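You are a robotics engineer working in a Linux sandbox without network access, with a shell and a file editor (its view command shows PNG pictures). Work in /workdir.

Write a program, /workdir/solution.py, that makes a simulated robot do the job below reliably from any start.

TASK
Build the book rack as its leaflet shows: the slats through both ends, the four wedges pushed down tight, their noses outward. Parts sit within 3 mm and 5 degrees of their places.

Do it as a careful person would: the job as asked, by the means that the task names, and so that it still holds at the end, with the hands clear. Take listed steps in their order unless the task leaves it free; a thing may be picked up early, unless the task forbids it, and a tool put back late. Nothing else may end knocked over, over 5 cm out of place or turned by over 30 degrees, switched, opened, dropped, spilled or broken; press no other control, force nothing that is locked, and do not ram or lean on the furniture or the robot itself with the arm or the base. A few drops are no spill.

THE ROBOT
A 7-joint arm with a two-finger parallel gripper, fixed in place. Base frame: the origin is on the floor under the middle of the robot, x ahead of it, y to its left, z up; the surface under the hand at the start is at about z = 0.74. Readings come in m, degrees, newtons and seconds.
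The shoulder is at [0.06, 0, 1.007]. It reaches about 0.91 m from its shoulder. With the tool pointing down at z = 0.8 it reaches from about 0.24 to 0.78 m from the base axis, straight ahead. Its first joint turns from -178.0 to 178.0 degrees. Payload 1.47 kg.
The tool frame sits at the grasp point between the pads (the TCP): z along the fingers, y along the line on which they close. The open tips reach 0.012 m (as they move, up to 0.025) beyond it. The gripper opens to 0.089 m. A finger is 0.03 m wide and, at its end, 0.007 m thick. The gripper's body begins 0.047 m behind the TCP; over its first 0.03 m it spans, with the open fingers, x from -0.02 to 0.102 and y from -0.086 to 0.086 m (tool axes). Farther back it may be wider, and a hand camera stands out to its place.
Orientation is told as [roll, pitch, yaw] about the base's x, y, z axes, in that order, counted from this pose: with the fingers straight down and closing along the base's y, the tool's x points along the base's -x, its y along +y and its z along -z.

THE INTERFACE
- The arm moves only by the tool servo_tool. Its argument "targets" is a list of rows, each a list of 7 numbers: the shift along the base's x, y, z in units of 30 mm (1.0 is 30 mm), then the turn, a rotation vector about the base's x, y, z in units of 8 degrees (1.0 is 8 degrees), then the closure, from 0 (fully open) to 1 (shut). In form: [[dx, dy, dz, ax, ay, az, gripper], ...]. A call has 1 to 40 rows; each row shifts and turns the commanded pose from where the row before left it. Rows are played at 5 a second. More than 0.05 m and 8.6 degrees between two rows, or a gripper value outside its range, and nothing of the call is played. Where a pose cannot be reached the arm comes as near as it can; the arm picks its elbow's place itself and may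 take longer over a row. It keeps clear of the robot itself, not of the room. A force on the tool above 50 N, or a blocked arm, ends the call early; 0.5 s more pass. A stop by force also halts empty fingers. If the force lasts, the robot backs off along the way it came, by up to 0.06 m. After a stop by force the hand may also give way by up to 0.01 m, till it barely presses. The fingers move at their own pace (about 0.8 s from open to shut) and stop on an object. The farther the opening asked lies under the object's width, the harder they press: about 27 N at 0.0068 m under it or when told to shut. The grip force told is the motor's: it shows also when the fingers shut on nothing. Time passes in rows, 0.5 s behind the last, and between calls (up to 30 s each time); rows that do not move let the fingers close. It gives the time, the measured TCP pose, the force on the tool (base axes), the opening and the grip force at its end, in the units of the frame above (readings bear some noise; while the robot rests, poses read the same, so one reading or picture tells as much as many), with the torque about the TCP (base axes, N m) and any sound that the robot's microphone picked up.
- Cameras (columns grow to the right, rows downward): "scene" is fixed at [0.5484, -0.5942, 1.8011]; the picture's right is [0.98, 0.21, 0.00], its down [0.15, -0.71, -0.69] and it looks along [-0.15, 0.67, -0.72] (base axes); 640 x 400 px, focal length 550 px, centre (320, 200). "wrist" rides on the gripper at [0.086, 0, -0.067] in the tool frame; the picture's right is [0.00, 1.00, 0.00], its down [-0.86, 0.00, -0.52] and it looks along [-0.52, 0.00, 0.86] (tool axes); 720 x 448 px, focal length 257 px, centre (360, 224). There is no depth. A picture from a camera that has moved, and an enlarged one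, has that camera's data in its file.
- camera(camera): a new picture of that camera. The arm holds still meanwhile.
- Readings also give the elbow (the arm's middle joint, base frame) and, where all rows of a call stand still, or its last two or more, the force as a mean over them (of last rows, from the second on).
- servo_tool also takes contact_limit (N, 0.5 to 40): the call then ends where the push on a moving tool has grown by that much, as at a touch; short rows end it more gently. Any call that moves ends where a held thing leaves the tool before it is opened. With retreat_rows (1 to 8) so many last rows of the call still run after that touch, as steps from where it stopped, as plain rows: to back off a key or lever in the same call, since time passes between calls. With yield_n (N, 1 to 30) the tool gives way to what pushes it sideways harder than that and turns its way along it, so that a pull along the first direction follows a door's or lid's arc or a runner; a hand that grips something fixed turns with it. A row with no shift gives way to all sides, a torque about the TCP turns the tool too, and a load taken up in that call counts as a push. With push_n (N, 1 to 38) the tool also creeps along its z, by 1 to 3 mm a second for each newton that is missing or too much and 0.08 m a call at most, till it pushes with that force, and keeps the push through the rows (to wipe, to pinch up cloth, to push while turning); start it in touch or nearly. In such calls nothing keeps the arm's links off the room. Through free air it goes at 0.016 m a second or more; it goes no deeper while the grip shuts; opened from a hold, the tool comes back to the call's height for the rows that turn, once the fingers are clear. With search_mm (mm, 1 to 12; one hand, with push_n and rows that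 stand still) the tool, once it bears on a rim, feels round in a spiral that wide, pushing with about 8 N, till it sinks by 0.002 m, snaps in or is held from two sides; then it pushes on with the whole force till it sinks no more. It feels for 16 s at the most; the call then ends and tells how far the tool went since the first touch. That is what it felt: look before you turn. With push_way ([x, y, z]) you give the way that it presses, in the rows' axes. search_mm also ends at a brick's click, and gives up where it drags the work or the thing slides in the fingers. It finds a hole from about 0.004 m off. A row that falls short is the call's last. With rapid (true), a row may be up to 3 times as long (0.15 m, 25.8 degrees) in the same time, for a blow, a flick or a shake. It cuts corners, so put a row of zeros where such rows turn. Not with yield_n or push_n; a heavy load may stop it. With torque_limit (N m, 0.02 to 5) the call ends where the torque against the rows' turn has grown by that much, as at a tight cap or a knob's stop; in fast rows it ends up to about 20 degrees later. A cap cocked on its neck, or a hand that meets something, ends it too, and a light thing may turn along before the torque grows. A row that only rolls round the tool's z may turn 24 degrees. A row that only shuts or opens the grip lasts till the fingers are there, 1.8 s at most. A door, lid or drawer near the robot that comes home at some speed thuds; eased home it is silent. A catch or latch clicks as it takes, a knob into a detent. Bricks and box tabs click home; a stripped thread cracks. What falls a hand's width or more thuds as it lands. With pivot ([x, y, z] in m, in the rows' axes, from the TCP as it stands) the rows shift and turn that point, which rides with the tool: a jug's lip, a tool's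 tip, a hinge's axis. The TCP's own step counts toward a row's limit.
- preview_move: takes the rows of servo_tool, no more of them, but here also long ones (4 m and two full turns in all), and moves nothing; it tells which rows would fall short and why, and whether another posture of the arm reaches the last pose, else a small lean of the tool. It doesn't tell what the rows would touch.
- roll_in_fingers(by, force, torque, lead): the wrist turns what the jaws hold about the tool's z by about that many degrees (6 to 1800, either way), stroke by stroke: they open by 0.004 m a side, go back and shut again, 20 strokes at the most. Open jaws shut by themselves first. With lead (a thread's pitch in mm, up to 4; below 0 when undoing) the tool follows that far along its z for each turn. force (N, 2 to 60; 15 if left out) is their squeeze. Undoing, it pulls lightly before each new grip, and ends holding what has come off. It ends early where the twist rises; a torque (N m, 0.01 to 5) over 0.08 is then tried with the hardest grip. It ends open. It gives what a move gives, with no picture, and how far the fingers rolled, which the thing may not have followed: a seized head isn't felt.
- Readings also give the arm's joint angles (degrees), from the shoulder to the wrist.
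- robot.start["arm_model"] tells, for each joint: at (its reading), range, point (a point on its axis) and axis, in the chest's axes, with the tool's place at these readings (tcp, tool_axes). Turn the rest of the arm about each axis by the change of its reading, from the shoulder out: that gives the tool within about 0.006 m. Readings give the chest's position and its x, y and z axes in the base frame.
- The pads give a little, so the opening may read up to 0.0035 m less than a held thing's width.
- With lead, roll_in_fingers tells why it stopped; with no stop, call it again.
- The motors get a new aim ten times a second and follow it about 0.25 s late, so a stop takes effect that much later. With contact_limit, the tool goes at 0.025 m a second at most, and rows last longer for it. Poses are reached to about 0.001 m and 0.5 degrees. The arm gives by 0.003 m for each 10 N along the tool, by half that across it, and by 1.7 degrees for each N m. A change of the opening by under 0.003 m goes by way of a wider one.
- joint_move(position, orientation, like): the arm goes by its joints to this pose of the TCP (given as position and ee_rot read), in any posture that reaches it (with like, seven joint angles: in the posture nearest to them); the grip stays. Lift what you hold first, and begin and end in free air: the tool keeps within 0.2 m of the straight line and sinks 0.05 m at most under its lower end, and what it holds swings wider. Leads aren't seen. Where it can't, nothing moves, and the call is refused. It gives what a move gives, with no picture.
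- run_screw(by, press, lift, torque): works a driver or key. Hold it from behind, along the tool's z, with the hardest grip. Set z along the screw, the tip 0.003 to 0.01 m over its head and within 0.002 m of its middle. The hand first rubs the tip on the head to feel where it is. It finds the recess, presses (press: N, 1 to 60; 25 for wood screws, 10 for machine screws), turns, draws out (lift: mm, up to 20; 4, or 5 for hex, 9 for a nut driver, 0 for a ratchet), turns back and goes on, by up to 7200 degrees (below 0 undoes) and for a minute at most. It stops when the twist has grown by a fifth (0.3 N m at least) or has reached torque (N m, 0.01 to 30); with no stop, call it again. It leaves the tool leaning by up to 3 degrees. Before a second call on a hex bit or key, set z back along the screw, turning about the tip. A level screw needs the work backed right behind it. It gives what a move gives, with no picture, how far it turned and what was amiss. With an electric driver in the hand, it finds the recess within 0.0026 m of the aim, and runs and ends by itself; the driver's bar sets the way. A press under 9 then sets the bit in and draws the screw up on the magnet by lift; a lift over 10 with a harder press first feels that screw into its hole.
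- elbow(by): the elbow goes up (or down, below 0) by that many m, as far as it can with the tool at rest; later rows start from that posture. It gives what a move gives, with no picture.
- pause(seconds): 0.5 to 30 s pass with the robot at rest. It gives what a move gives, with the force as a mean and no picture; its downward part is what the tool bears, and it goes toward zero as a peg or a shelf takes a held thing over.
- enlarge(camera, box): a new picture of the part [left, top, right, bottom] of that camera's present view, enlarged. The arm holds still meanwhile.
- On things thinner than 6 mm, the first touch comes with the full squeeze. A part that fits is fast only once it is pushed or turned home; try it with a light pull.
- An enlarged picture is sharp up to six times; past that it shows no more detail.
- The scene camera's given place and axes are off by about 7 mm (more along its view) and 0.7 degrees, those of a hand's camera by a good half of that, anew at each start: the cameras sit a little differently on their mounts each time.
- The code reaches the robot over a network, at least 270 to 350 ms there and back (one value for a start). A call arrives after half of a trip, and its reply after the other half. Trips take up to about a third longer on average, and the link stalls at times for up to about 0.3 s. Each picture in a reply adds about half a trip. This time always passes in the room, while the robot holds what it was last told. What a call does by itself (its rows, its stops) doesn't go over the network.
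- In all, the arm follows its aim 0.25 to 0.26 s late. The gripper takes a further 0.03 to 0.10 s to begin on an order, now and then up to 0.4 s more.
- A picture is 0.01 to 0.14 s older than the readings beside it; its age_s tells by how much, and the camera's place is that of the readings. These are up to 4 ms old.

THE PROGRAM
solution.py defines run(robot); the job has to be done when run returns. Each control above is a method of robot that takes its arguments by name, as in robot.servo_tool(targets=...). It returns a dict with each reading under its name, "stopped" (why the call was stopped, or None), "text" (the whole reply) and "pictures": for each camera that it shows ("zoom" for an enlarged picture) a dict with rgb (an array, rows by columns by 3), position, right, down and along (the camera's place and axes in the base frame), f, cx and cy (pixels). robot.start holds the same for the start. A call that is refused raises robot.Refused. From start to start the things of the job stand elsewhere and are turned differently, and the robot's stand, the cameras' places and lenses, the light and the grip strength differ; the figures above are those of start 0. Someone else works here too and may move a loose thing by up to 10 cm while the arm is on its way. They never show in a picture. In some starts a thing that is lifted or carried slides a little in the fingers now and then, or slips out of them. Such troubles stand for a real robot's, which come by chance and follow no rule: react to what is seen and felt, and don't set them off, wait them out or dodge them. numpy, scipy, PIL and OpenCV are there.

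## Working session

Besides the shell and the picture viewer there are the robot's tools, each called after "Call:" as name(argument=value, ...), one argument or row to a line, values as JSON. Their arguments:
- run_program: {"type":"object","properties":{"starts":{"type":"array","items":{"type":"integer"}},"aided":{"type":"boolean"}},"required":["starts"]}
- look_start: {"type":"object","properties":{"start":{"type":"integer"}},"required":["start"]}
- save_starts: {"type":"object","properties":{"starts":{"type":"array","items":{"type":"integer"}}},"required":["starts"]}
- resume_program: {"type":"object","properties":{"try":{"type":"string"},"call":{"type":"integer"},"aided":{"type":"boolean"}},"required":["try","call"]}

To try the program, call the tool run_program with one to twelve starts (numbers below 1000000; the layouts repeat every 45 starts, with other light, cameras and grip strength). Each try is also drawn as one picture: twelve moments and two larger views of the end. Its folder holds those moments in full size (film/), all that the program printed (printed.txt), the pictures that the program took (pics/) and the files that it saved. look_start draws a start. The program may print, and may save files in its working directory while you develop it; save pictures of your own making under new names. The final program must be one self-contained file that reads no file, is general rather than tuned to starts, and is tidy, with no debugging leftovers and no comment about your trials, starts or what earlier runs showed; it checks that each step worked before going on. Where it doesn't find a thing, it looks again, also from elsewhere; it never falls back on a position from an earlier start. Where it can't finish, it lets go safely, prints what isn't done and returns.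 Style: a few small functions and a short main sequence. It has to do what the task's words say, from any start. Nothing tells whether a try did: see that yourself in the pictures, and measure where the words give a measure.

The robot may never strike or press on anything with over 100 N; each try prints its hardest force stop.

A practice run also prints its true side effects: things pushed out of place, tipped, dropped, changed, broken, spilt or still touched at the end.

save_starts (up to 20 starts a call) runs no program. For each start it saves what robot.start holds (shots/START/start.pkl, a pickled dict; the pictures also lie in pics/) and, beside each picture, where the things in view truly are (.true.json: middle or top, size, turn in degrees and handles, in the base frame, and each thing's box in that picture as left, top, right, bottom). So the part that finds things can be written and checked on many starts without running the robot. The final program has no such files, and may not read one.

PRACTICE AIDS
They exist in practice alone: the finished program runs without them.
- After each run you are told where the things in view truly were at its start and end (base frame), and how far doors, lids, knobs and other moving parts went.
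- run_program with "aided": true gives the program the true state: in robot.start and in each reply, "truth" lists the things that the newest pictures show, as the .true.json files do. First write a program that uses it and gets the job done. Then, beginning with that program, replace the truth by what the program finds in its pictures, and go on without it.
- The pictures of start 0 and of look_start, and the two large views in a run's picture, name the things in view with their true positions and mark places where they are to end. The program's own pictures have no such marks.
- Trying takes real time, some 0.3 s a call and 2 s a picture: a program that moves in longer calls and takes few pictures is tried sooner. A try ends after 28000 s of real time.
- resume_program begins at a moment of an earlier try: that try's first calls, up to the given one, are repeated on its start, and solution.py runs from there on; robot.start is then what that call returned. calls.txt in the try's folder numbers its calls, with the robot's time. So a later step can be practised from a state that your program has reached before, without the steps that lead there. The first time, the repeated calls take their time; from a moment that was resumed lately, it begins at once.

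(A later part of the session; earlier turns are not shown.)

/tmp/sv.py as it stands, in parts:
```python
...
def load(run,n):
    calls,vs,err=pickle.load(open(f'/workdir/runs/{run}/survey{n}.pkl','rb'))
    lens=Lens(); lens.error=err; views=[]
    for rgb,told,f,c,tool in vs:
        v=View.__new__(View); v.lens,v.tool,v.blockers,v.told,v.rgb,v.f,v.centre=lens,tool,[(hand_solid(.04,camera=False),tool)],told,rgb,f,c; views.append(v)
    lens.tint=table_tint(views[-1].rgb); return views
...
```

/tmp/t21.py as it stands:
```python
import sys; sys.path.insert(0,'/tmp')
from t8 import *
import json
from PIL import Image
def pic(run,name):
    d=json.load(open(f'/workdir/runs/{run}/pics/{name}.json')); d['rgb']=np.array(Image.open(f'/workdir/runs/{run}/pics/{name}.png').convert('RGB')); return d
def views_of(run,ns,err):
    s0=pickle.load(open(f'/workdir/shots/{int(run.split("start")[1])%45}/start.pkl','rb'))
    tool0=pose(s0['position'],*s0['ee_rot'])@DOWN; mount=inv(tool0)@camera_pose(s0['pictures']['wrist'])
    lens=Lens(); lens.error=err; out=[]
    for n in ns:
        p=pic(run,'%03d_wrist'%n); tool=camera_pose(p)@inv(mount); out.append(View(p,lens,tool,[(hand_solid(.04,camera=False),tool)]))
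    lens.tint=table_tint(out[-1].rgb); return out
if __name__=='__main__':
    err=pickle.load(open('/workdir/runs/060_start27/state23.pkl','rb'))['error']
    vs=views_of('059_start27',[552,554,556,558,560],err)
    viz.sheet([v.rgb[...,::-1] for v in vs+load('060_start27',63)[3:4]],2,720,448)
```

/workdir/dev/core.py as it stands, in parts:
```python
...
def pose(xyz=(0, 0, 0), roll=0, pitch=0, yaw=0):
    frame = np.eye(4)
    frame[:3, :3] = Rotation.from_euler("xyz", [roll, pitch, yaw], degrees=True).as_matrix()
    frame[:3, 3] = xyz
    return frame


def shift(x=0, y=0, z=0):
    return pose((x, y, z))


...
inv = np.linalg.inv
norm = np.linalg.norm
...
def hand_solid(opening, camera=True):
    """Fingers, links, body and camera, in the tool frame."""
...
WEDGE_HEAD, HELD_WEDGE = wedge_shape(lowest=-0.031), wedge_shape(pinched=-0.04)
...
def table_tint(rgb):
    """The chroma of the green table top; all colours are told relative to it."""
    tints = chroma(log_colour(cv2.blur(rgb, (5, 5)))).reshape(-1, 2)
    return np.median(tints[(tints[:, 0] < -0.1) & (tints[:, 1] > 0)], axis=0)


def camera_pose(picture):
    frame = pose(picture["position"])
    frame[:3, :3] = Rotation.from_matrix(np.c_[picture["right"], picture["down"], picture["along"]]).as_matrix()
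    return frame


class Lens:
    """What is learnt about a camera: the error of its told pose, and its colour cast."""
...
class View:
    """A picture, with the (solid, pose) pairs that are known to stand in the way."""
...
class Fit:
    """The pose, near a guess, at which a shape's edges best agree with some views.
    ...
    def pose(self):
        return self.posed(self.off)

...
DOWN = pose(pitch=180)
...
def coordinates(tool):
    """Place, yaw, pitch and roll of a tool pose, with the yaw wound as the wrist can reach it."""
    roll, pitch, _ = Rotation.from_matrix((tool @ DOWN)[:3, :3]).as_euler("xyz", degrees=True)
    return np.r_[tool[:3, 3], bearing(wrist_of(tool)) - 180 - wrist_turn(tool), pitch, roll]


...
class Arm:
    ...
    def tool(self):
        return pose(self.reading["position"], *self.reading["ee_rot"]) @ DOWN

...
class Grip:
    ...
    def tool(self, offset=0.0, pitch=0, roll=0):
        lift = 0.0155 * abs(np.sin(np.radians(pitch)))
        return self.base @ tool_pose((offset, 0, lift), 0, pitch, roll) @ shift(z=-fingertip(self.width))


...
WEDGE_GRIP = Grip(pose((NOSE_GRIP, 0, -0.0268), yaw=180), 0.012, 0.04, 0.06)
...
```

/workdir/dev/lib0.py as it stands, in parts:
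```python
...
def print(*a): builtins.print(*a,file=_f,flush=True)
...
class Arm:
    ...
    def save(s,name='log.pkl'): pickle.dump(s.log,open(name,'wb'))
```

View /tmp/m.png

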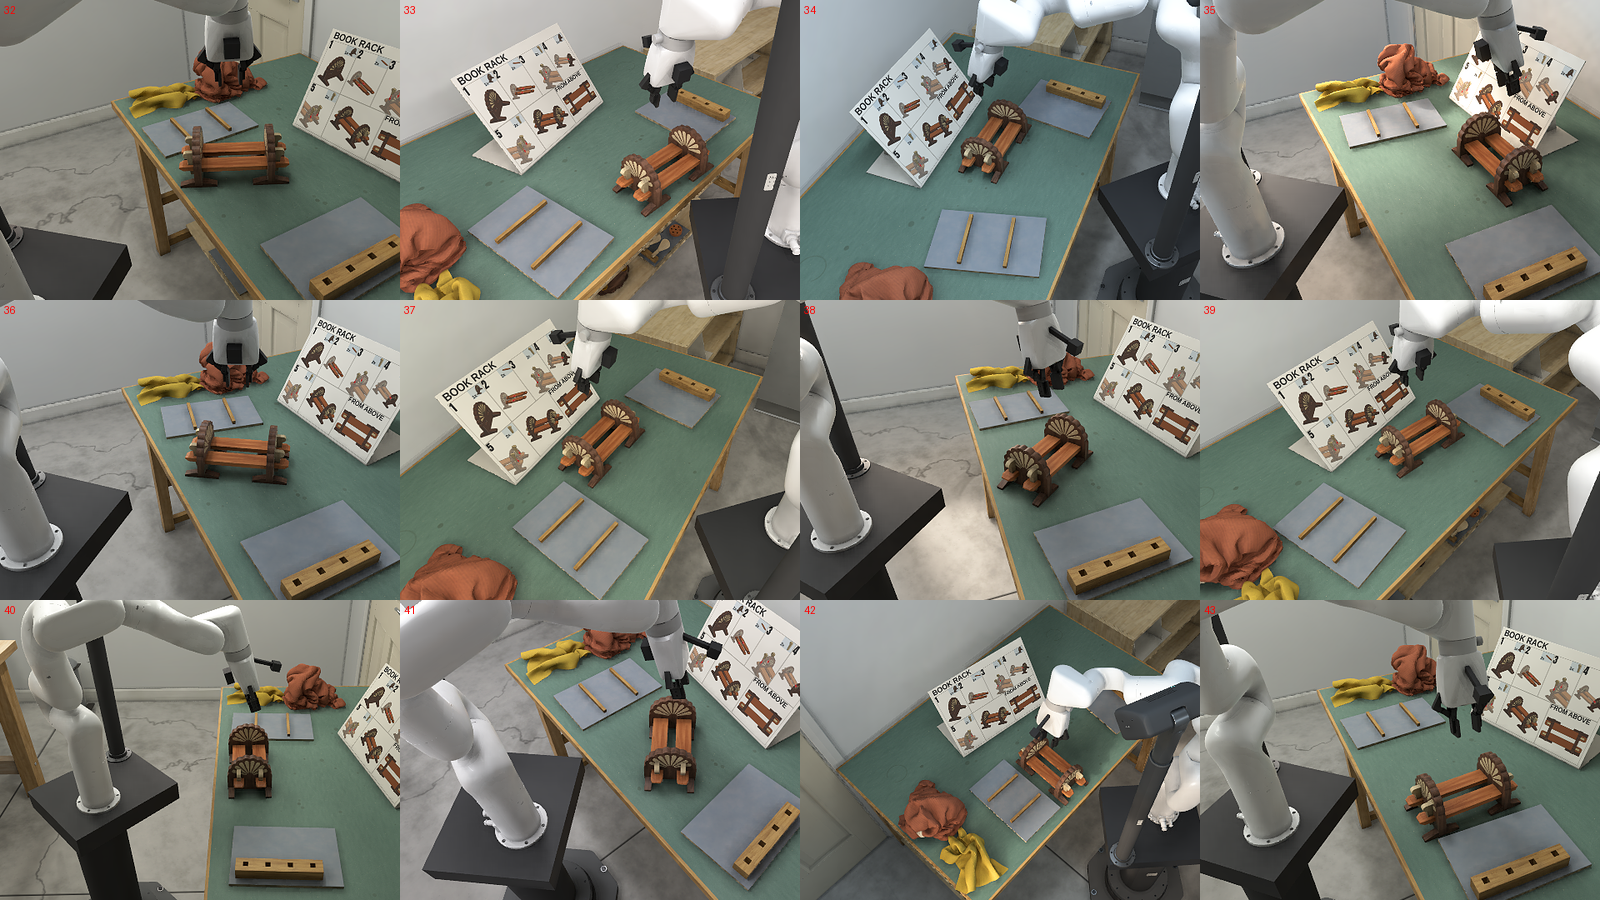

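Call:
run_program(
  starts=[44,450,451,452,456,457,459,462,463,464,465,467],
)

```text
start 44: the program ran to its end; ended at 944 s after 497 calls; force stops 0; side effects: none; picture: runs/068_start44/film.png
truly, at the start (base frame, m): rack end middle [0.291, 0.396, 0.802], turned 165.0 degrees; rack end middle [0.519, 0.261, 0.811], turned 73.0 degrees; slat middle [0.074, 0.669, 0.767], turned 42.0 degrees; slat middle [0.166, 0.504, 0.746], turned -136.0 degrees; wedge middle [0.496, 0.061, 0.782], turned -47.0 degrees; wedge middle [0.537, 0.099, 0.782], turned -47.0 degrees; wedge middle [0.577, 0.137, 0.782], turned -47.0 degrees; wedge middle [0.617, 0.175, 0.782], turned -47.0 degrees; slat board middle [0.103, 0.638, 0.75], turned -48.0 degrees
truly, at the end (base frame, m): rack end middle [0.312, 0.271, 0.802], turned 80.0 degrees; rack end middle [0.343, 0.446, 0.802], turned 80.0 degrees; slat middle [0.295, 0.364, 0.785], turned 80.0 degrees; slat middle [0.36, 0.353, 0.785], turned -100.0 degrees; wedge middle [0.34, 0.244, 0.793], turned -100.0 degrees; wedge middle [0.276, 0.255, 0.793], turned -100.0 degrees; wedge middle [0.313, 0.473, 0.793], turned 80.0 degrees; wedge middle [0.379, 0.462, 0.793], turned 80.0 degrees; wedge board middle [0.522, 0.179, 0.759], turned -47.0 degrees; book rack leaflet middle [0.568, 0.635, 0.873], turned -48.0 degrees
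The rack is built.

start 450: the program ran to its end; ended at 1089 s after 543 calls; force stops 0; side effects: none; picture: runs/068_start450/film.png
truly, at the start (base frame, m): rack end middle [0.343, 0.425, 0.802], turned 143.0 degrees; rack end middle [0.633, 0.235, 0.807], turned 41.0 degrees; slat middle [0.137, 0.558, 0.767], turned 55.0 degrees; slat middle [0.205, 0.51, 0.767], turned 55.0 degrees; wedge middle [0.565, 0.005, 0.782], turned -51.0 degrees; wedge middle [0.608, 0.04, 0.782], turned -51.0 degrees; wedge middle [0.651, 0.075, 0.782], turned -51.0 degrees; wedge middle [0.694, 0.109, 0.782], turned -51.0 degrees; book rack leaflet middle [0.53, 0.646, 0.873], turned -50.0 degrees; slat board middle [0.171, 0.534, 0.75], turned -35.0 degrees
truly, at the end (base frame, m): rack end middle [0.401, 0.211, 0.802], turned 98.0 degrees; rack end middle [0.377, 0.387, 0.802], turned 98.0 degrees; slat middle [0.356, 0.295, 0.785], turned 98.0 degrees; slat middle [0.421, 0.303, 0.785], turned 98.0 degrees; wedge middle [0.436, 0.194, 0.793], turned -82.0 degrees; wedge middle [0.371, 0.185, 0.793], turned -82.0 degrees; wedge middle [0.341, 0.404, 0.793], turned 98.0 degrees; wedge middle [0.407, 0.413, 0.793], turned 98.0 degrees; wedge board middle [0.601, 0.122, 0.759], turned -51.0 degrees; book rack leaflet middle [0.53, 0.646, 0.873], turned -50.0 degrees; slat board middle [0.171, 0.534, 0.75], turned -35.0 degrees
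the second slat: it slipped out of the fingers
the third wedge: it slipped out of the fingers
The rack is built.

start 451: the program ran to its end; ended at 1391 s after 684 calls; force stops 0; side effects: none; picture: runs/068_start451/film.png
truly, at the start (base frame, m): rack end middle [0.177, 0.428, 0.802], turned -74.0 degrees; rack end middle [0.4, 0.445, 0.802], turned -39.0 degrees; slat middle [0.064, 0.661, 0.767], turned 48.0 degrees; slat middle [0.127, 0.604, 0.767], turned 48.0 degrees; wedge middle [0.508, 0.146, 0.782], turned -56.0 degrees; wedge middle [0.553, 0.177, 0.782], turned -56.0 degrees; wedge middle [0.599, 0.207, 0.782], turned -56.0 degrees; wedge middle [0.645, 0.238, 0.782], turned -56.0 degrees
truly, at the end (base frame, m): rack end middle [0.35, 0.549, 0.802], turned -52.0 degrees; rack end middle [0.46, 0.41, 0.802], turned -52.0 degrees; slat middle [0.379, 0.459, 0.785], turned 128.0 degrees; slat middle [0.431, 0.5, 0.785], turned 128.0 degrees; wedge middle [0.499, 0.413, 0.793], turned -52.0 degrees; wedge middle [0.447, 0.372, 0.793], turned -52.0 degrees; wedge middle [0.311, 0.546, 0.793], turned 128.0 degrees; wedge middle [0.363, 0.586, 0.793], turned 128.0 degrees; book rack leaflet middle [0.513, 0.739, 0.873], turned -32.0 degrees; wedge board middle [0.591, 0.322, 0.759], turned -53.0 degrees; slat board middle [0.096, 0.633, 0.75], turned -42.0 degrees
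the first slat: it slipped out of the fingers
the first slat: it slipped out of the fingers
the first wedge: an end is not where it was
the third wedge: it slipped out of the fingers
The rack is built.

start 452: the program ran to its end; ended at 929 s after 453 calls; force stops 0; side effects: none; picture: runs/068_start452/film.png
truly, at the start (base frame, m): rack end middle [0.329, 0.512, 0.802], turned -45.0 degrees; rack end middle [0.434, 0.382, 0.802], turned 39.0 degrees; slat middle [0.055, 0.638, 0.767], turned 45.0 degrees; slat middle [0.15, 0.487, 0.746], turned 49.0 degrees; wedge middle [0.521, 0.027, 0.782], turned -40.0 degrees; wedge middle [0.557, 0.069, 0.782], turned -40.0 degrees; wedge middle [0.592, 0.111, 0.782], turned -40.0 degrees; wedge middle [0.628, 0.153, 0.782], turned -40.0 degrees
truly, at the end (base frame, m): rack end middle [0.463, 0.368, 0.802], turned 26.0 degrees; rack end middle [0.303, 0.29, 0.802], turned 26.0 degrees; slat middle [0.368, 0.359, 0.785], turned 26.0 degrees; slat middle [0.397, 0.3, 0.785], turned 26.0 degrees; wedge middle [0.298, 0.251, 0.793], turned -154.0 degrees; wedge middle [0.269, 0.31, 0.793], turned -154.0 degrees; wedge middle [0.467, 0.408, 0.793], turned 26.0 degrees; wedge middle [0.496, 0.349, 0.793], turned 26.0 degrees; wedge board middle [0.534, 0.148, 0.759], turned -40.0 degrees
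The rack is built.

start 456: the program ran to its end; ended at 1090 s after 526 calls; force stops 0; side effects: none; picture: runs/068_start456/film.png
truly, at the start (base frame, m): rack end middle [0.188, 0.514, 0.802], turned 100.0 degrees; rack end middle [0.34, 0.422, 0.802], turned 123.0 degrees; slat middle [0.077, 0.749, 0.767], turned 46.0 degrees; slat middle [0.286, 0.688, 0.752], turned 127.0 degrees; wedge middle [0.523, 0.2, 0.782], turned -57.0 degrees; wedge middle [0.569, 0.23, 0.782], turned -57.0 degrees; wedge middle [0.615, 0.26, 0.782], turned -57.0 degrees; wedge middle [0.661, 0.29, 0.782], turned -57.0 degrees
truly, at the end (base frame, m): rack end middle [0.45, 0.45, 0.802], turned 32.0 degrees; rack end middle [0.298, 0.356, 0.802], turned 32.0 degrees; slat middle [0.357, 0.431, 0.785], turned 32.0 degrees; slat middle [0.391, 0.375, 0.785], turned 32.0 degrees; wedge middle [0.297, 0.318, 0.793], turned -148.0 degrees; wedge middle [0.263, 0.374, 0.793], turned -148.0 degrees; wedge middle [0.45, 0.49, 0.793], turned 32.0 degrees; wedge middle [0.485, 0.433, 0.793], turned 32.0 degrees; wedge board middle [0.57, 0.311, 0.759], turned -57.0 degrees
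the first slat: it slipped out of the fingers
the first slat: the fingers met something on their way to a slat
The rack is built.

start 457: the program ran to its end; ended at 902 s after 449 calls; force stops 0; side effects: none; picture: runs/068_start457/film.png
truly, at the start (base frame, m): rack end middle [0.511, 0.421, 0.802], turned 62.0 degrees; rack end middle [0.502, 0.133, 0.807], turned -114.0 degrees; slat middle [0.205, 0.593, 0.767], turned 44.0 degrees; slat middle [0.283, 0.449, 0.746], turned -136.0 degrees; wedge middle [0.638, -0.028, 0.782], turned -43.0 degrees; wedge middle [0.676, 0.012, 0.782], turned -43.0 degrees; wedge middle [0.713, 0.053, 0.782], turned -43.0 degrees; wedge middle [0.751, 0.093, 0.782], turned -43.0 degrees; slat board middle [0.234, 0.563, 0.75], turned -46.0 degrees; duster middle [0.026, 0.661, 0.758], its own corners [[0.026, 0.749, 0.741], [0.138, 0.693, 0.753], [-0.02, 0.529, 0.741], [-0.079, 0.707, 0.741]], 34% lying open
truly, at the end (base frame, m): rack end middle [0.332, 0.28, 0.802], turned 23.0 degrees; rack end middle [0.496, 0.349, 0.802], turned -157.0 degrees; slat middle [0.402, 0.344, 0.785], turned 23.0 degrees; slat middle [0.427, 0.284, 0.785], turned -157.0 degrees; wedge middle [0.325, 0.241, 0.793], turned -157.0 degrees; wedge middle [0.3, 0.301, 0.793], turned -157.0 degrees; wedge middle [0.503, 0.387, 0.793], turned 23.0 degrees; wedge middle [0.529, 0.327, 0.793], turned 23.0 degrees; slat board middle [0.234, 0.563, 0.75], turned -46.0 degrees; book rack leaflet middle [0.685, 0.588, 0.873], turned -52.0 degrees; wedge board middle [0.657, 0.091, 0.759], turned -43.0 degrees
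The rack is built.

start 459: the program ran to its end; ended at 852 s after 426 calls; force stops 0; side effects: none; picture: runs/068_start459/film.png
truly, at the start (base frame, m): rack end middle [0.195, 0.466, 0.802], turned 49.0 degrees; rack end middle [0.416, 0.379, 0.802], turned -148.0 degrees; slat middle [0.093, 0.682, 0.767], turned 46.0 degrees; slat middle [0.154, 0.624, 0.767], turned 46.0 degrees; wedge middle [0.542, 0.109, 0.782], turned -46.0 degrees; wedge middle [0.581, 0.147, 0.782], turned -46.0 degrees; wedge middle [0.621, 0.185, 0.782], turned -46.0 degrees; wedge middle [0.66, 0.223, 0.782], turned -46.0 degrees; wedge board middle [0.567, 0.227, 0.759], turned -46.0 degrees
truly, at the end (base frame, m): rack end middle [0.382, 0.532, 0.802], turned -48.0 degrees; rack end middle [0.5, 0.399, 0.802], turned -48.0 degrees; slat middle [0.416, 0.443, 0.785], turned 132.0 degrees; slat middle [0.465, 0.487, 0.785], turned 132.0 degrees; wedge middle [0.538, 0.404, 0.793], turned -48.0 degrees; wedge middle [0.49, 0.361, 0.793], turned -48.0 degrees; wedge middle [0.343, 0.526, 0.793], turned 132.0 degrees; wedge middle [0.392, 0.57, 0.793], turned 132.0 degrees; book rack leaflet middle [0.493, 0.723, 0.873], turned -48.0 degrees; wedge board middle [0.566, 0.227, 0.759], turned -46.0 degrees
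The rack is built.

start 462: the program ran to its end; ended at 893 s after 429 calls; force stops 0; side effects: none; picture: runs/068_start462/film.png
truly, at the start (base frame, m): rack end middle [0.332, 0.421, 0.802], turned 170.0 degrees; rack end middle [0.454, 0.219, 0.811], turned 129.0 degrees; slat middle [0.104, 0.626, 0.767], turned 24.0 degrees; slat middle [0.091, 0.388, 0.751], turned 134.0 degrees; wedge middle [0.482, 0.067, 0.782], turned -50.0 degrees; wedge middle [0.525, 0.102, 0.782], turned -50.0 degrees; wedge middle [0.567, 0.137, 0.782], turned -50.0 degrees; wedge middle [0.609, 0.172, 0.782], turned -50.0 degrees; wedge board middle [0.516, 0.183, 0.759], turned -50.0 degrees
truly, at the end (base frame, m): rack end middle [0.239, 0.328, 0.802], turned -154.0 degrees; rack end middle [0.399, 0.406, 0.802], turned -154.0 degrees; slat middle [0.305, 0.396, 0.785], turned 26.0 degrees; slat middle [0.334, 0.337, 0.785], turned 26.0 degrees; wedge middle [0.235, 0.288, 0.793], turned -154.0 degrees; wedge middle [0.206, 0.348, 0.793], turned -154.0 degrees; wedge middle [0.403, 0.445, 0.793], turned 26.0 degrees; wedge middle [0.433, 0.386, 0.793], turned 26.0 degrees; slat board middle [0.121, 0.588, 0.75], turned -66.0 degrees; wedge board middle [0.516, 0.183, 0.759], turned -50.0 degrees; book rack leaflet middle [0.561, 0.641, 0.873], turned -40.0 degrees
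The rack is built.

start 463: the program ran to its end; ended at 935 s after 472 calls; force stops 0; side effects: none; picture: runs/068_start463/film.png
truly, at the start (base frame, m): rack end middle [0.324, 0.29, 0.802], turned 50.0 degrees; rack end middle [0.551, 0.197, 0.807], turned -147.0 degrees; slat middle [0.241, 0.528, 0.755], turned 143.0 degrees; slat middle [0.37, 0.559, 0.752], turned 134.0 degrees; wedge middle [0.648, 0.018, 0.782], turned -35.0 degrees; wedge middle [0.68, 0.063, 0.782], turned -35.0 degrees; wedge middle [0.712, 0.108, 0.782], turned -35.0 degrees; wedge middle [0.743, 0.153, 0.782], turned -35.0 degrees
truly, at the end (base frame, m): rack end middle [0.313, 0.322, 0.802], turned 20.0 degrees; rack end middle [0.48, 0.384, 0.802], turned -160.0 degrees; slat middle [0.385, 0.384, 0.785], turned -160.0 degrees; slat middle [0.408, 0.322, 0.785], turned 20.0 degrees; wedge middle [0.304, 0.284, 0.793], turned -160.0 degrees; wedge middle [0.282, 0.345, 0.793], turned -160.0 degrees; wedge middle [0.489, 0.422, 0.793], turned 20.0 degrees; wedge middle [0.511, 0.36, 0.793], turned 20.0 degrees; slat board middle [0.183, 0.554, 0.75], turned -37.0 degrees; book rack leaflet middle [0.602, 0.685, 0.873], turned -40.0 degrees; wedge board middle [0.649, 0.14, 0.759], turned -35.0 degrees
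The rack is built.

start 464: the program ran to its end; ended at 888 s after 439 calls; force stops 0; side effects: none; picture: runs/068_start464/film.png
truly, at the start (base frame, m): rack end middle [0.299, 0.319, 0.802], turned -46.0 degrees; rack end middle [0.41, 0.223, 0.802], turned 53.0 degrees; slat middle [0.219, 0.488, 0.746], turned -131.0 degrees; slat middle [0.156, 0.555, 0.767], turned 43.0 degrees; wedge middle [0.568, 0.033, 0.782], turned -49.0 degrees; wedge middle [0.61, 0.069, 0.782], turned -49.0 degrees; wedge middle [0.651, 0.105, 0.782], turned -49.0 degrees; wedge middle [0.693, 0.141, 0.782], turned -49.0 degrees; wedge board middle [0.599, 0.149, 0.759], turned -49.0 degrees
truly, at the end (base frame, m): rack end middle [0.493, 0.392, 0.802], turned -49.0 degrees; rack end middle [0.377, 0.527, 0.802], turned 131.0 degrees; slat middle [0.41, 0.438, 0.785], turned 130.0 degrees; slat middle [0.46, 0.481, 0.785], turned 130.0 degrees; wedge middle [0.338, 0.522, 0.793], turned 131.0 degrees; wedge middle [0.388, 0.565, 0.793], turned 131.0 degrees; wedge middle [0.531, 0.397, 0.793], turned -49.0 degrees; wedge middle [0.481, 0.354, 0.793], turned -49.0 degrees; book rack leaflet middle [0.553, 0.634, 0.873], turned -52.0 degrees; slat board middle [0.128, 0.586, 0.75], turned -47.0 degrees
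The rack is built.

start 465: the program ran to its end; ended at 891 s after 444 calls; force stops 0; side effects: none; picture: runs/068_start465/film.png
truly, at the start (base frame, m): rack end middle [0.415, 0.313, 0.802], turned -22.0 degrees; rack end middle [0.49, 0.104, 0.811], turned 173.0 degrees; slat middle [0.08, 0.602, 0.767], turned 45.0 degrees; slat middle [0.235, 0.54, 0.753], turned -101.0 degrees; wedge middle [0.568, 0.037, 0.782], turned -37.0 degrees; wedge middle [0.601, 0.081, 0.782], turned -37.0 degrees; wedge middle [0.634, 0.125, 0.782], turned -37.0 degrees; wedge middle [0.668, 0.168, 0.782], turned -37.0 degrees; slat board middle [0.109, 0.572, 0.75], turned -45.0 degrees
truly, at the end (base frame, m): rack end middle [0.327, 0.248, 0.802], turned -96.0 degrees; rack end middle [0.345, 0.425, 0.802], turned -96.0 degrees; slat middle [0.303, 0.34, 0.785], turned 84.0 degrees; slat middle [0.369, 0.333, 0.785], turned 84.0 degrees; wedge middle [0.357, 0.223, 0.793], turned -96.0 degrees; wedge middle [0.291, 0.23, 0.793], turned -96.0 degrees; wedge middle [0.315, 0.45, 0.793], turned 84.0 degrees; wedge middle [0.381, 0.443, 0.793], turned 84.0 degrees; wedge board middle [0.574, 0.158, 0.759], turned -37.0 degrees; book rack leaflet middle [0.591, 0.603, 0.873], turned -43.0 degrees; slat board middle [0.109, 0.572, 0.75], turned -45.0 degrees
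The rack is built.

start 467: the program ran to its end; ended at 1059 s after 509 calls; force stops 0; side effects: none; picture: runs/068_start467/film.png
truly, at the start (base frame, m): rack end middle [0.377, 0.424, 0.802], turned 123.0 degrees; rack end middle [0.404, 0.219, 0.811], turned -133.0 degrees; slat middle [0.066, 0.594, 0.767], turned 71.0 degrees; slat middle [0.146, 0.567, 0.767], turned 71.0 degrees; wedge middle [0.443, 0.095, 0.782], turned -51.0 degrees; wedge middle [0.486, 0.13, 0.782], turned -51.0 degrees; wedge middle [0.528, 0.164, 0.782], turned -51.0 degrees; wedge middle [0.571, 0.199, 0.782], turned -51.0 degrees; wedge board middle [0.478, 0.211, 0.759], turned -51.0 degrees
truly, at the end (base frame, m): rack end middle [0.254, 0.432, 0.802], turned -173.0 degrees; rack end middle [0.431, 0.453, 0.802], turned -173.0 degrees; slat middle [0.338, 0.475, 0.785], turned 7.0 degrees; slat middle [0.346, 0.41, 0.785], turned 7.0 degrees; wedge middle [0.236, 0.397, 0.793], turned -173.0 degrees; wedge middle [0.229, 0.463, 0.793], turned -173.0 degrees; wedge middle [0.448, 0.488, 0.793], turned 7.0 degrees; wedge middle [0.456, 0.422, 0.793], turned 7.0 degrees; slat board middle [0.106, 0.58, 0.75], turned -19.0 degrees; book rack leaflet middle [0.448, 0.768, 0.873], turned -51.0 degrees; wedge board middle [0.478, 0.211, 0.759], turned -51.0 degrees
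the first wedge: it slipped out of the fingers
The rack is built.
```

```bash
cd /workdir; python3 - <<'EOF'
import numpy as np
# start: first and last wedge, turn; end: wedge board middle, turn
D={33:((.524,.058),(.643,.172),-47,(.55,.177),-46),34:((.489,.047),(.616,.152),-51,(.524,.164),-51),35:((.606,-.001),(.731,.107),-49,(.636,.115),-50),
37:((.6,.002),(.731,.103),-53,(.638,.117),-52),38:((.606,.108),(.711,.235),-39,(.616,.228),-40),39:((.643,.029),(.766,.139),-49,(.671,.148),-49),
41:((.606,-.06),(.709,.069),-39,(.616,.061),-39),43:((.595,-.023),(.719,.085),-49,(.625,.095),-49),44:((.496,.061),(.617,.175),-47,(.522,.179),-47),
450:((.565,.005),(.694,.109),-51,(.601,.122),-51),451:((.508,.146),(.645,.238),-56,(.591,.322),-53),452:((.521,.027),(.628,.153),-40,(.534,.148),-40),
456:((.523,.2),(.661,.29),-57,(.57,.311),-57),457:((.638,-.028),(.751,.093),-43,(.657,.091),-43),459:((.542,.109),(.66,.223),-46,(.566,.227),-46),
462:((.482,.067),(.609,.172),-50,(.516,.183),-50),463:((.648,.018),(.743,.153),-35,(.649,.14),-35),465:((.568,.037),(.668,.168),-37,(.574,.158),-37),467:((.443,.095),(.571,.199),-51,(.478,.211),-51)}
for s,(a,b,t,e,te) in D.items():
    c=(np.array(a)+b)/2; r=np.radians(t); R=np.array([[np.cos(r),-np.sin(r)],[np.sin(r),np.cos(r)]])
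    print(s,'board moved %.0f mm'%(1e3*np.linalg.norm(c+R@(-.068,.0177)-e)),te-t,end=' | ')
EOF
echo; ls runs/068_start451/pics | head -8; ls runs/068_start451/pics | wc -l; grep -n "joint_move" runs/068_start451/calls.txt | tr '\n' ';'
```

```text
33 board moved 0 mm 1 | 34 board moved 1 mm 0 | 35 board moved 2 mm -1 | 37 board moved 1 mm 1 | 38 board moved 1 mm -1 | 39 board moved 2 mm 0 | 41 board moved 0 mm 0 | 43 board moved 1 mm 0 | 44 board moved 1 mm 0 | 450 board moved 1 mm 0 | 451 board moved 74 mm 3 | 452 board moved 1 mm 0 | 456 board moved 1 mm 0 | 457 board moved 1 mm 0 | 459 board moved 1 mm 0 | 462 board moved 1 mm 0 | 463 board moved 1 mm 0 | 465 board moved 1 mm 0 | 467 board moved 0 mm 0 | 
000_scene.json
000_scene.png
000_wrist.json
000_wrist.png
006_wrist.json
006_wrist.png
008_wrist.json
008_wrist.png
370
3:3 7.0 s joint_move;23:23 57.8 s joint_move;28:28 70.2 s joint_move;58:58 127.5 s joint_move;82:82 177.4 s joint_move;106:106 232.4 s joint_move;157:157 321.5 s joint_move;204:204 400.1 s joint_move;245:245 472.6 s joint_move;326:326 653.3 s joint_move;375:375 741.8 s joint_move;429:429 840.0 s joint_move;468:468 918.2 s joint_move;497:497 982.6 s joint_move;516:516 1027.0 s joint_move;592:592 1201.6 s joint_move;634:634 1289.9 s joint_move;
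```

View /workdir/runs/068_start451/film.png

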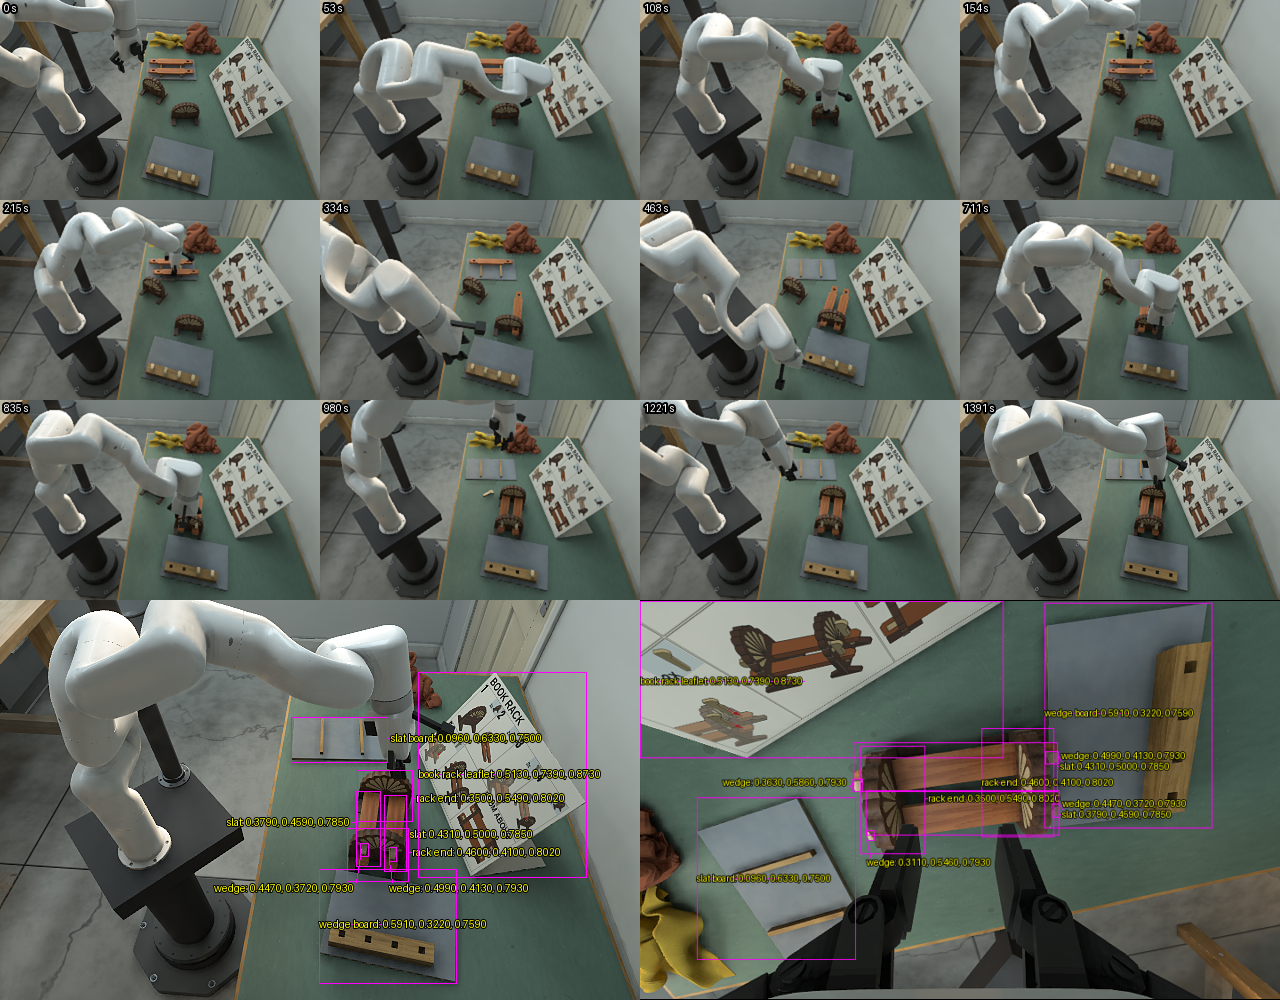

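```bash
cd /workdir; sed -n 200,250p runs/068_start451/calls.txt | tr '\n' ';'; echo; ls runs/068_start451/pics/*.png | xargs -n1 basename | awk -F_ '$1>=203 && $1<=250' | tr '\n' ' '; rm -f /tmp/m.png; python3 - <<'EOF'
from PIL import Image, ImageDraw
import glob,json,os
fs=[f for f in sorted(glob.glob('runs/068_start451/pics/*.png')) if 203<=int(os.path.basename(f)[:3])<=250]
n=len(fs); cols=4; W,H=400,249
sheet=Image.new('RGB',(cols*W,((n+cols-1)//cols)*H))
for k,f in enumerate(fs):
    im=Image.open(f).convert('RGB').resize((W,H),Image.LANCZOS); j=json.load(open(f[:-4]+'.json'))
    ImageDraw.Draw(im).text((4,4),os.path.basename(f)+' '+str([round(x,3) for x in j['position']]),fill='red'); sheet.paste(im,(W*(k%cols),H*(k//cols)))
sheet.save('/tmp/m.png')
EOF
```

```text
200 392.3 s enlarge;201 392.9 s enlarge;202 394.5 s servo_tool;203 396.5 s servo_tool;204 400.1 s joint_move;205 401.5 s servo_tool;206 401.8 s camera;207 404.8 s servo_tool;208 405.1 s camera;209 408.7 s servo_tool;210 409.0 s camera;211 412.0 s servo_tool;212 412.3 s camera;213 415.9 s servo_tool;214 416.2 s camera;215 420.2 s servo_tool;216 425.7 s servo_tool;217 426.0 s enlarge;218 426.6 s enlarge;219 428.1 s servo_tool;220 431.1 s servo_tool;221 432.7 s servo_tool;222 433.1 s enlarge;223 434.7 s servo_tool;224 436.9 s servo_tool;225 438.5 s servo_tool;226 440.9 s servo_tool;227 442.1 s servo_tool;228 445.9 s servo_tool;229 446.2 s enlarge;230 447.0 s enlarge;231 447.9 s enlarge;232 452.2 s servo_tool;233 452.5 s enlarge;234 453.2 s enlarge;235 455.1 s servo_tool;236 456.1 s servo_tool;237 458.1 s servo_tool;238 459.7 s servo_tool;239 461.1 s servo_tool;240 462.8 s servo_tool;241 464.2 s servo_tool;242 466.4 s servo_tool;243 468.2 s servo_tool;244 470.2 s servo_tool;245 472.6 s joint_move;246 474.1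 s servo_tool;247 474.4 s camera;248 477.4 s servo_tool;249 477.7 s camera;250 481.2 s servo_tool;
205_zoom.png 212_zoom.png 213_zoom.png 216_zoom.png 223_zoom.png 224_zoom.png 226_zoom.png 227_zoom.png 229_zoom.png 230_zoom.png 231_zoom.png 237_zoom.png 238_zoom.png 243_wrist.png 245_wrist.png 247_wrist.png 249_wrist.png 
```

View /tmp/m.png

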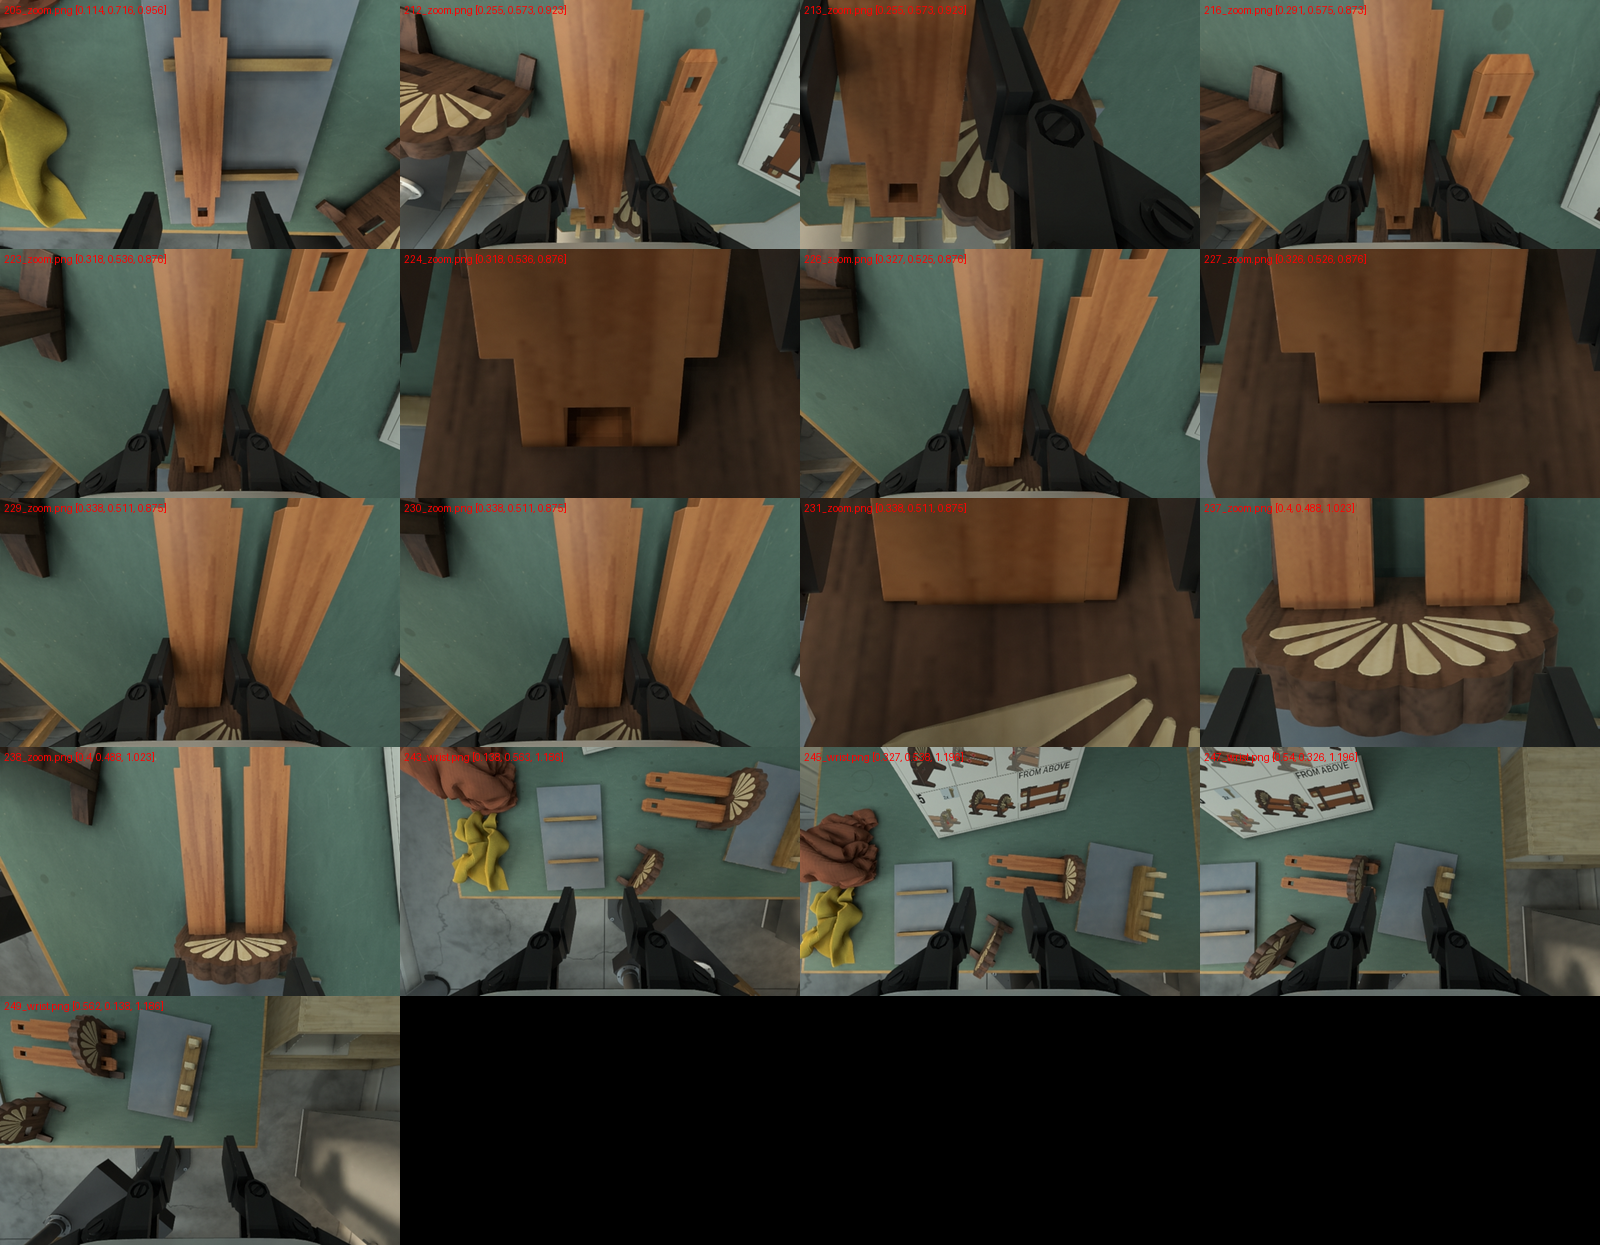

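```bash
cd /workdir; rm -f /tmp/m.png; python3 - <<'EOF'
from PIL import Image, ImageDraw
import glob,json,os
fs=[f for f in sorted(glob.glob('runs/068_start451/pics/*.png')) if 251<=int(os.path.basename(f)[:3])<=292]
n=len(fs); cols=4; W,H=400,249
sheet=Image.new('RGB',(cols*W,((n+cols-1)//cols)*H))
for k,f in enumerate(fs):
    im=Image.open(f).convert('RGB').resize((W,H),Image.LANCZOS); j=json.load(open(f[:-4]+'.json'))
    ImageDraw.Draw(im).text((4,4),os.path.basename(f)+' '+str([round(x,3) for x in j['position']]),fill='red'); sheet.paste(im,(W*(k%cols),H*(k//cols)))
sheet.save('/tmp/m.png'); print(n)
EOF
```

```text
12
```

View /tmp/m.png

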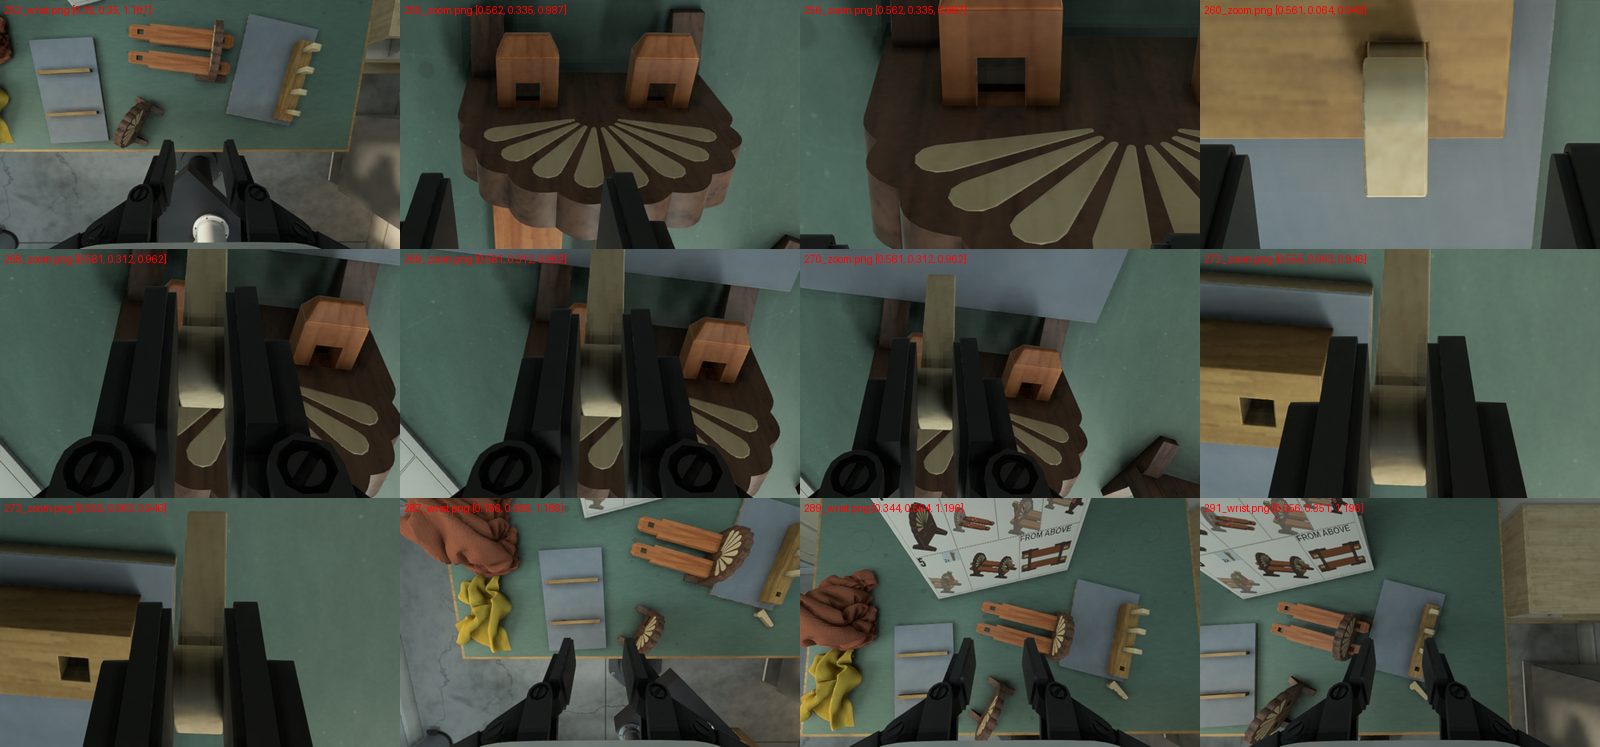

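```bash
cd /workdir; cat runs/068_start451/pics/268_zoom.json; echo; cat > /tmp/t30.py <<'EOF'
import sys,json,glob,os; sys.path.insert(0,'/workdir/dev')
from core import *
from PIL import Image
R='/workdir/runs/068_start451/pics/'
def pic(n):
    f=glob.glob(R+'%03d_[wz]*.png'%n)[0]; j=json.load(open(f[:-4]+'.json')); j['rgb']=np.array(Image.open(f).convert('RGB')); return j
import pickle
s0=pickle.load(open('/workdir/shots/1/start.pkl','rb'))
mount=inv(pose(s0['position'],*s0['ee_rot'])@DOWN)@camera_pose(s0['pictures']['wrist'])
lens=Lens(table_tint(pic(252)['rgb']))
held=inv(WEDGE_GRIP.tool())
def view(n,w=0.012):
    p=pic(n); tool=camera_pose(p)@inv(mount); return View(p,lens,tool,[(hand_solid(w,camera=False),tool)])
if __name__=='__main__':
  for n in map(int,sys.argv[1:]):
    v=view(n); out=[]
    for sunk in (0,.008,.016,.024,.032):
        g=shift(z=-sunk)@v.tool@held; f=Fit(HELD_WEDGE,g,[v],[4,2,6,2,4,2],v.tool@shift(z=.015))
        out.append((round(f.score,2),np.round((inv(v.tool@held)@f.pose)[:3,3]*1e3,1).tolist()))
    print(n,'tool',np.round(coordinates(v.tool),3),max(out))
EOF
ls runs/068_start451/pics/*zoom.png | xargs -n1 basename | awk -F_ '$1>=292 && $1<=450' | cut -c1-3 | tr '\n' ' '; echo; python3 /tmp/t30.py 268 269 270 272 273
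```

```text
{"position": [0.5814, 0.3117, 0.9622], "right": [-0.7812, -0.6242, -0.0009], "down": [-0.535, 0.6689, 0.5161], "along": [-0.3216, 0.4037, -0.8565], "f": 878.4, "cx": 368.5, "cy": -20.0, "age_s": 0.107}
299 300 303 306 308 326 328 331 333 345 357 387 395 396 397 399 437 438 442 450 
268 tool [ 5.27000e-01  3.79000e-01  8.94000e-01 -2.31333e+02  3.00000e-02
 -6.60000e-02] (np.float64(0.45), [-4.3, -0.3, 5.6])
269 tool [ 5.27000e-01  3.79000e-01  8.94000e-01 -2.31333e+02  3.00000e-02
 -6.60000e-02] (np.float64(0.42), [-4.3, -0.4, 5.6])
270 tool [ 5.27000e-01  3.79000e-01  8.94000e-01 -2.31333e+02  2.90000e-02
 -6.40000e-02] (np.float64(0.46), [-3.8, -0.4, 5.9])
272 tool [ 5.11000e-01  1.38000e-01  8.78000e-01 -2.36565e+02 -3.63000e-01
 -3.60000e+00] (np.float64(0.42), [-4.2, -0.4, 5.6])
273 tool [ 5.11000e-01  1.38000e-01  8.78000e-01 -2.36565e+02 -3.64000e-01
 -3.60300e+00] (np.float64(0.48), [-4.0, -0.4, 5.8])
```

```bash
cd /workdir; cat /tmp/slides.py; ls /tmp/t25.py /tmp/t21.py /tmp/t8.py; cat /tmp/t25.py | head -20
```

```text
import glob,re,sys
import numpy as np
for f in sorted(glob.glob('03[1-9]*/log.txt')+glob.glob('0[4-9]*/log.txt')):
    if len(sys.argv)>1 and not f.startswith(sys.argv[1]): continue
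    L=open(f).read().split('\n'); n=0
    for i,l in enumerate(L):
        if '> carry' in l:
            n+=1; fits=[]
            for m in L[i+1:i+8]:
                if '>' in m or 'PRINT' in m: break
                if 'left the tool' in m: print(f[:-8],'carry',n,'LEFT',re.search(r'servo (\d+)',m).group(1),m.split('stopped in')[1][:8]); break
                r=re.match(r'\s+fit (\d+) (.*) (\d\.\d\d) off \[(.*?)\]',m)
                if r:
                    fits.append((float(r.group(3)),r.group(2),np.array(r.group(4).split(),float),r.group(1)))
                    if fits[-1][0]>.5 or len(fits)==3: break
            if fits:
                b=max(fits,key=lambda x:x[0])
                if b[0]<.45 or np.abs(b[2][:3]).max()>3 or np.abs(b[2][3:]).max()>3: print(f[:-8],'carry',n,b[3],b[1],b[0],b[2])
/tmp/t21.py
/tmp/t25.py
/tmp/t8.py
import sys; sys.path.insert(0,'/tmp')
from t21 import *
from multiprocessing import Pool
import core,importlib.util
def lay(n,C=core):
    d=pickle.load(open(f'/tmp/lay{n}.pkl','rb'))
    s=C.Survey.__new__(C.Survey); s.things=[(getattr(C,a),b) for a,b in d['things']]; s.table,s.known,s.bare,s.air=d['table'],d['known'],d['bare'],d['air']
    j=C.Job.__new__(C.Job); j.arm=A(); j.load=None; j.site=None; j.survey=s; j.ends,j.slats,j.wedges,j.holder=d['ends'],d['slats'],d['wedges'],d['holder']; j.fitted={}; j.parts={}
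    j.holes={y: pose((-0.0073, y, 0.035), pitch=-0.7) for y in HOLDER_HOLES}
    return j
spec=importlib.util.spec_from_file_location('old','/tmp/core_058.py'); old=importlib.util.module_from_spec(spec); spec.loader.exec_module(old)
def site_of(C,j):
    costs=[]; ch=C.cheapest
    def c(*a): r=ch(*a); costs.append(r[1]); return r
    C.cheapest=c
    try: return C.choose_site(j.survey,j.ends,j.slats),costs[0]
    finally: C.cheapest=ch
def f(n):
    so,co=site_of(old,lay(n,old)); j=lay(n); sn,cn=site_of(core,j)
    H=j.survey.heights(); im=cv2.cvtColor(np.uint8(np.clip(H*2500+40*(H>0),0,255)),cv2.COLOR_GRAY2BGR); im[j.survey.table&(H==0)]=(40,90,40)
```

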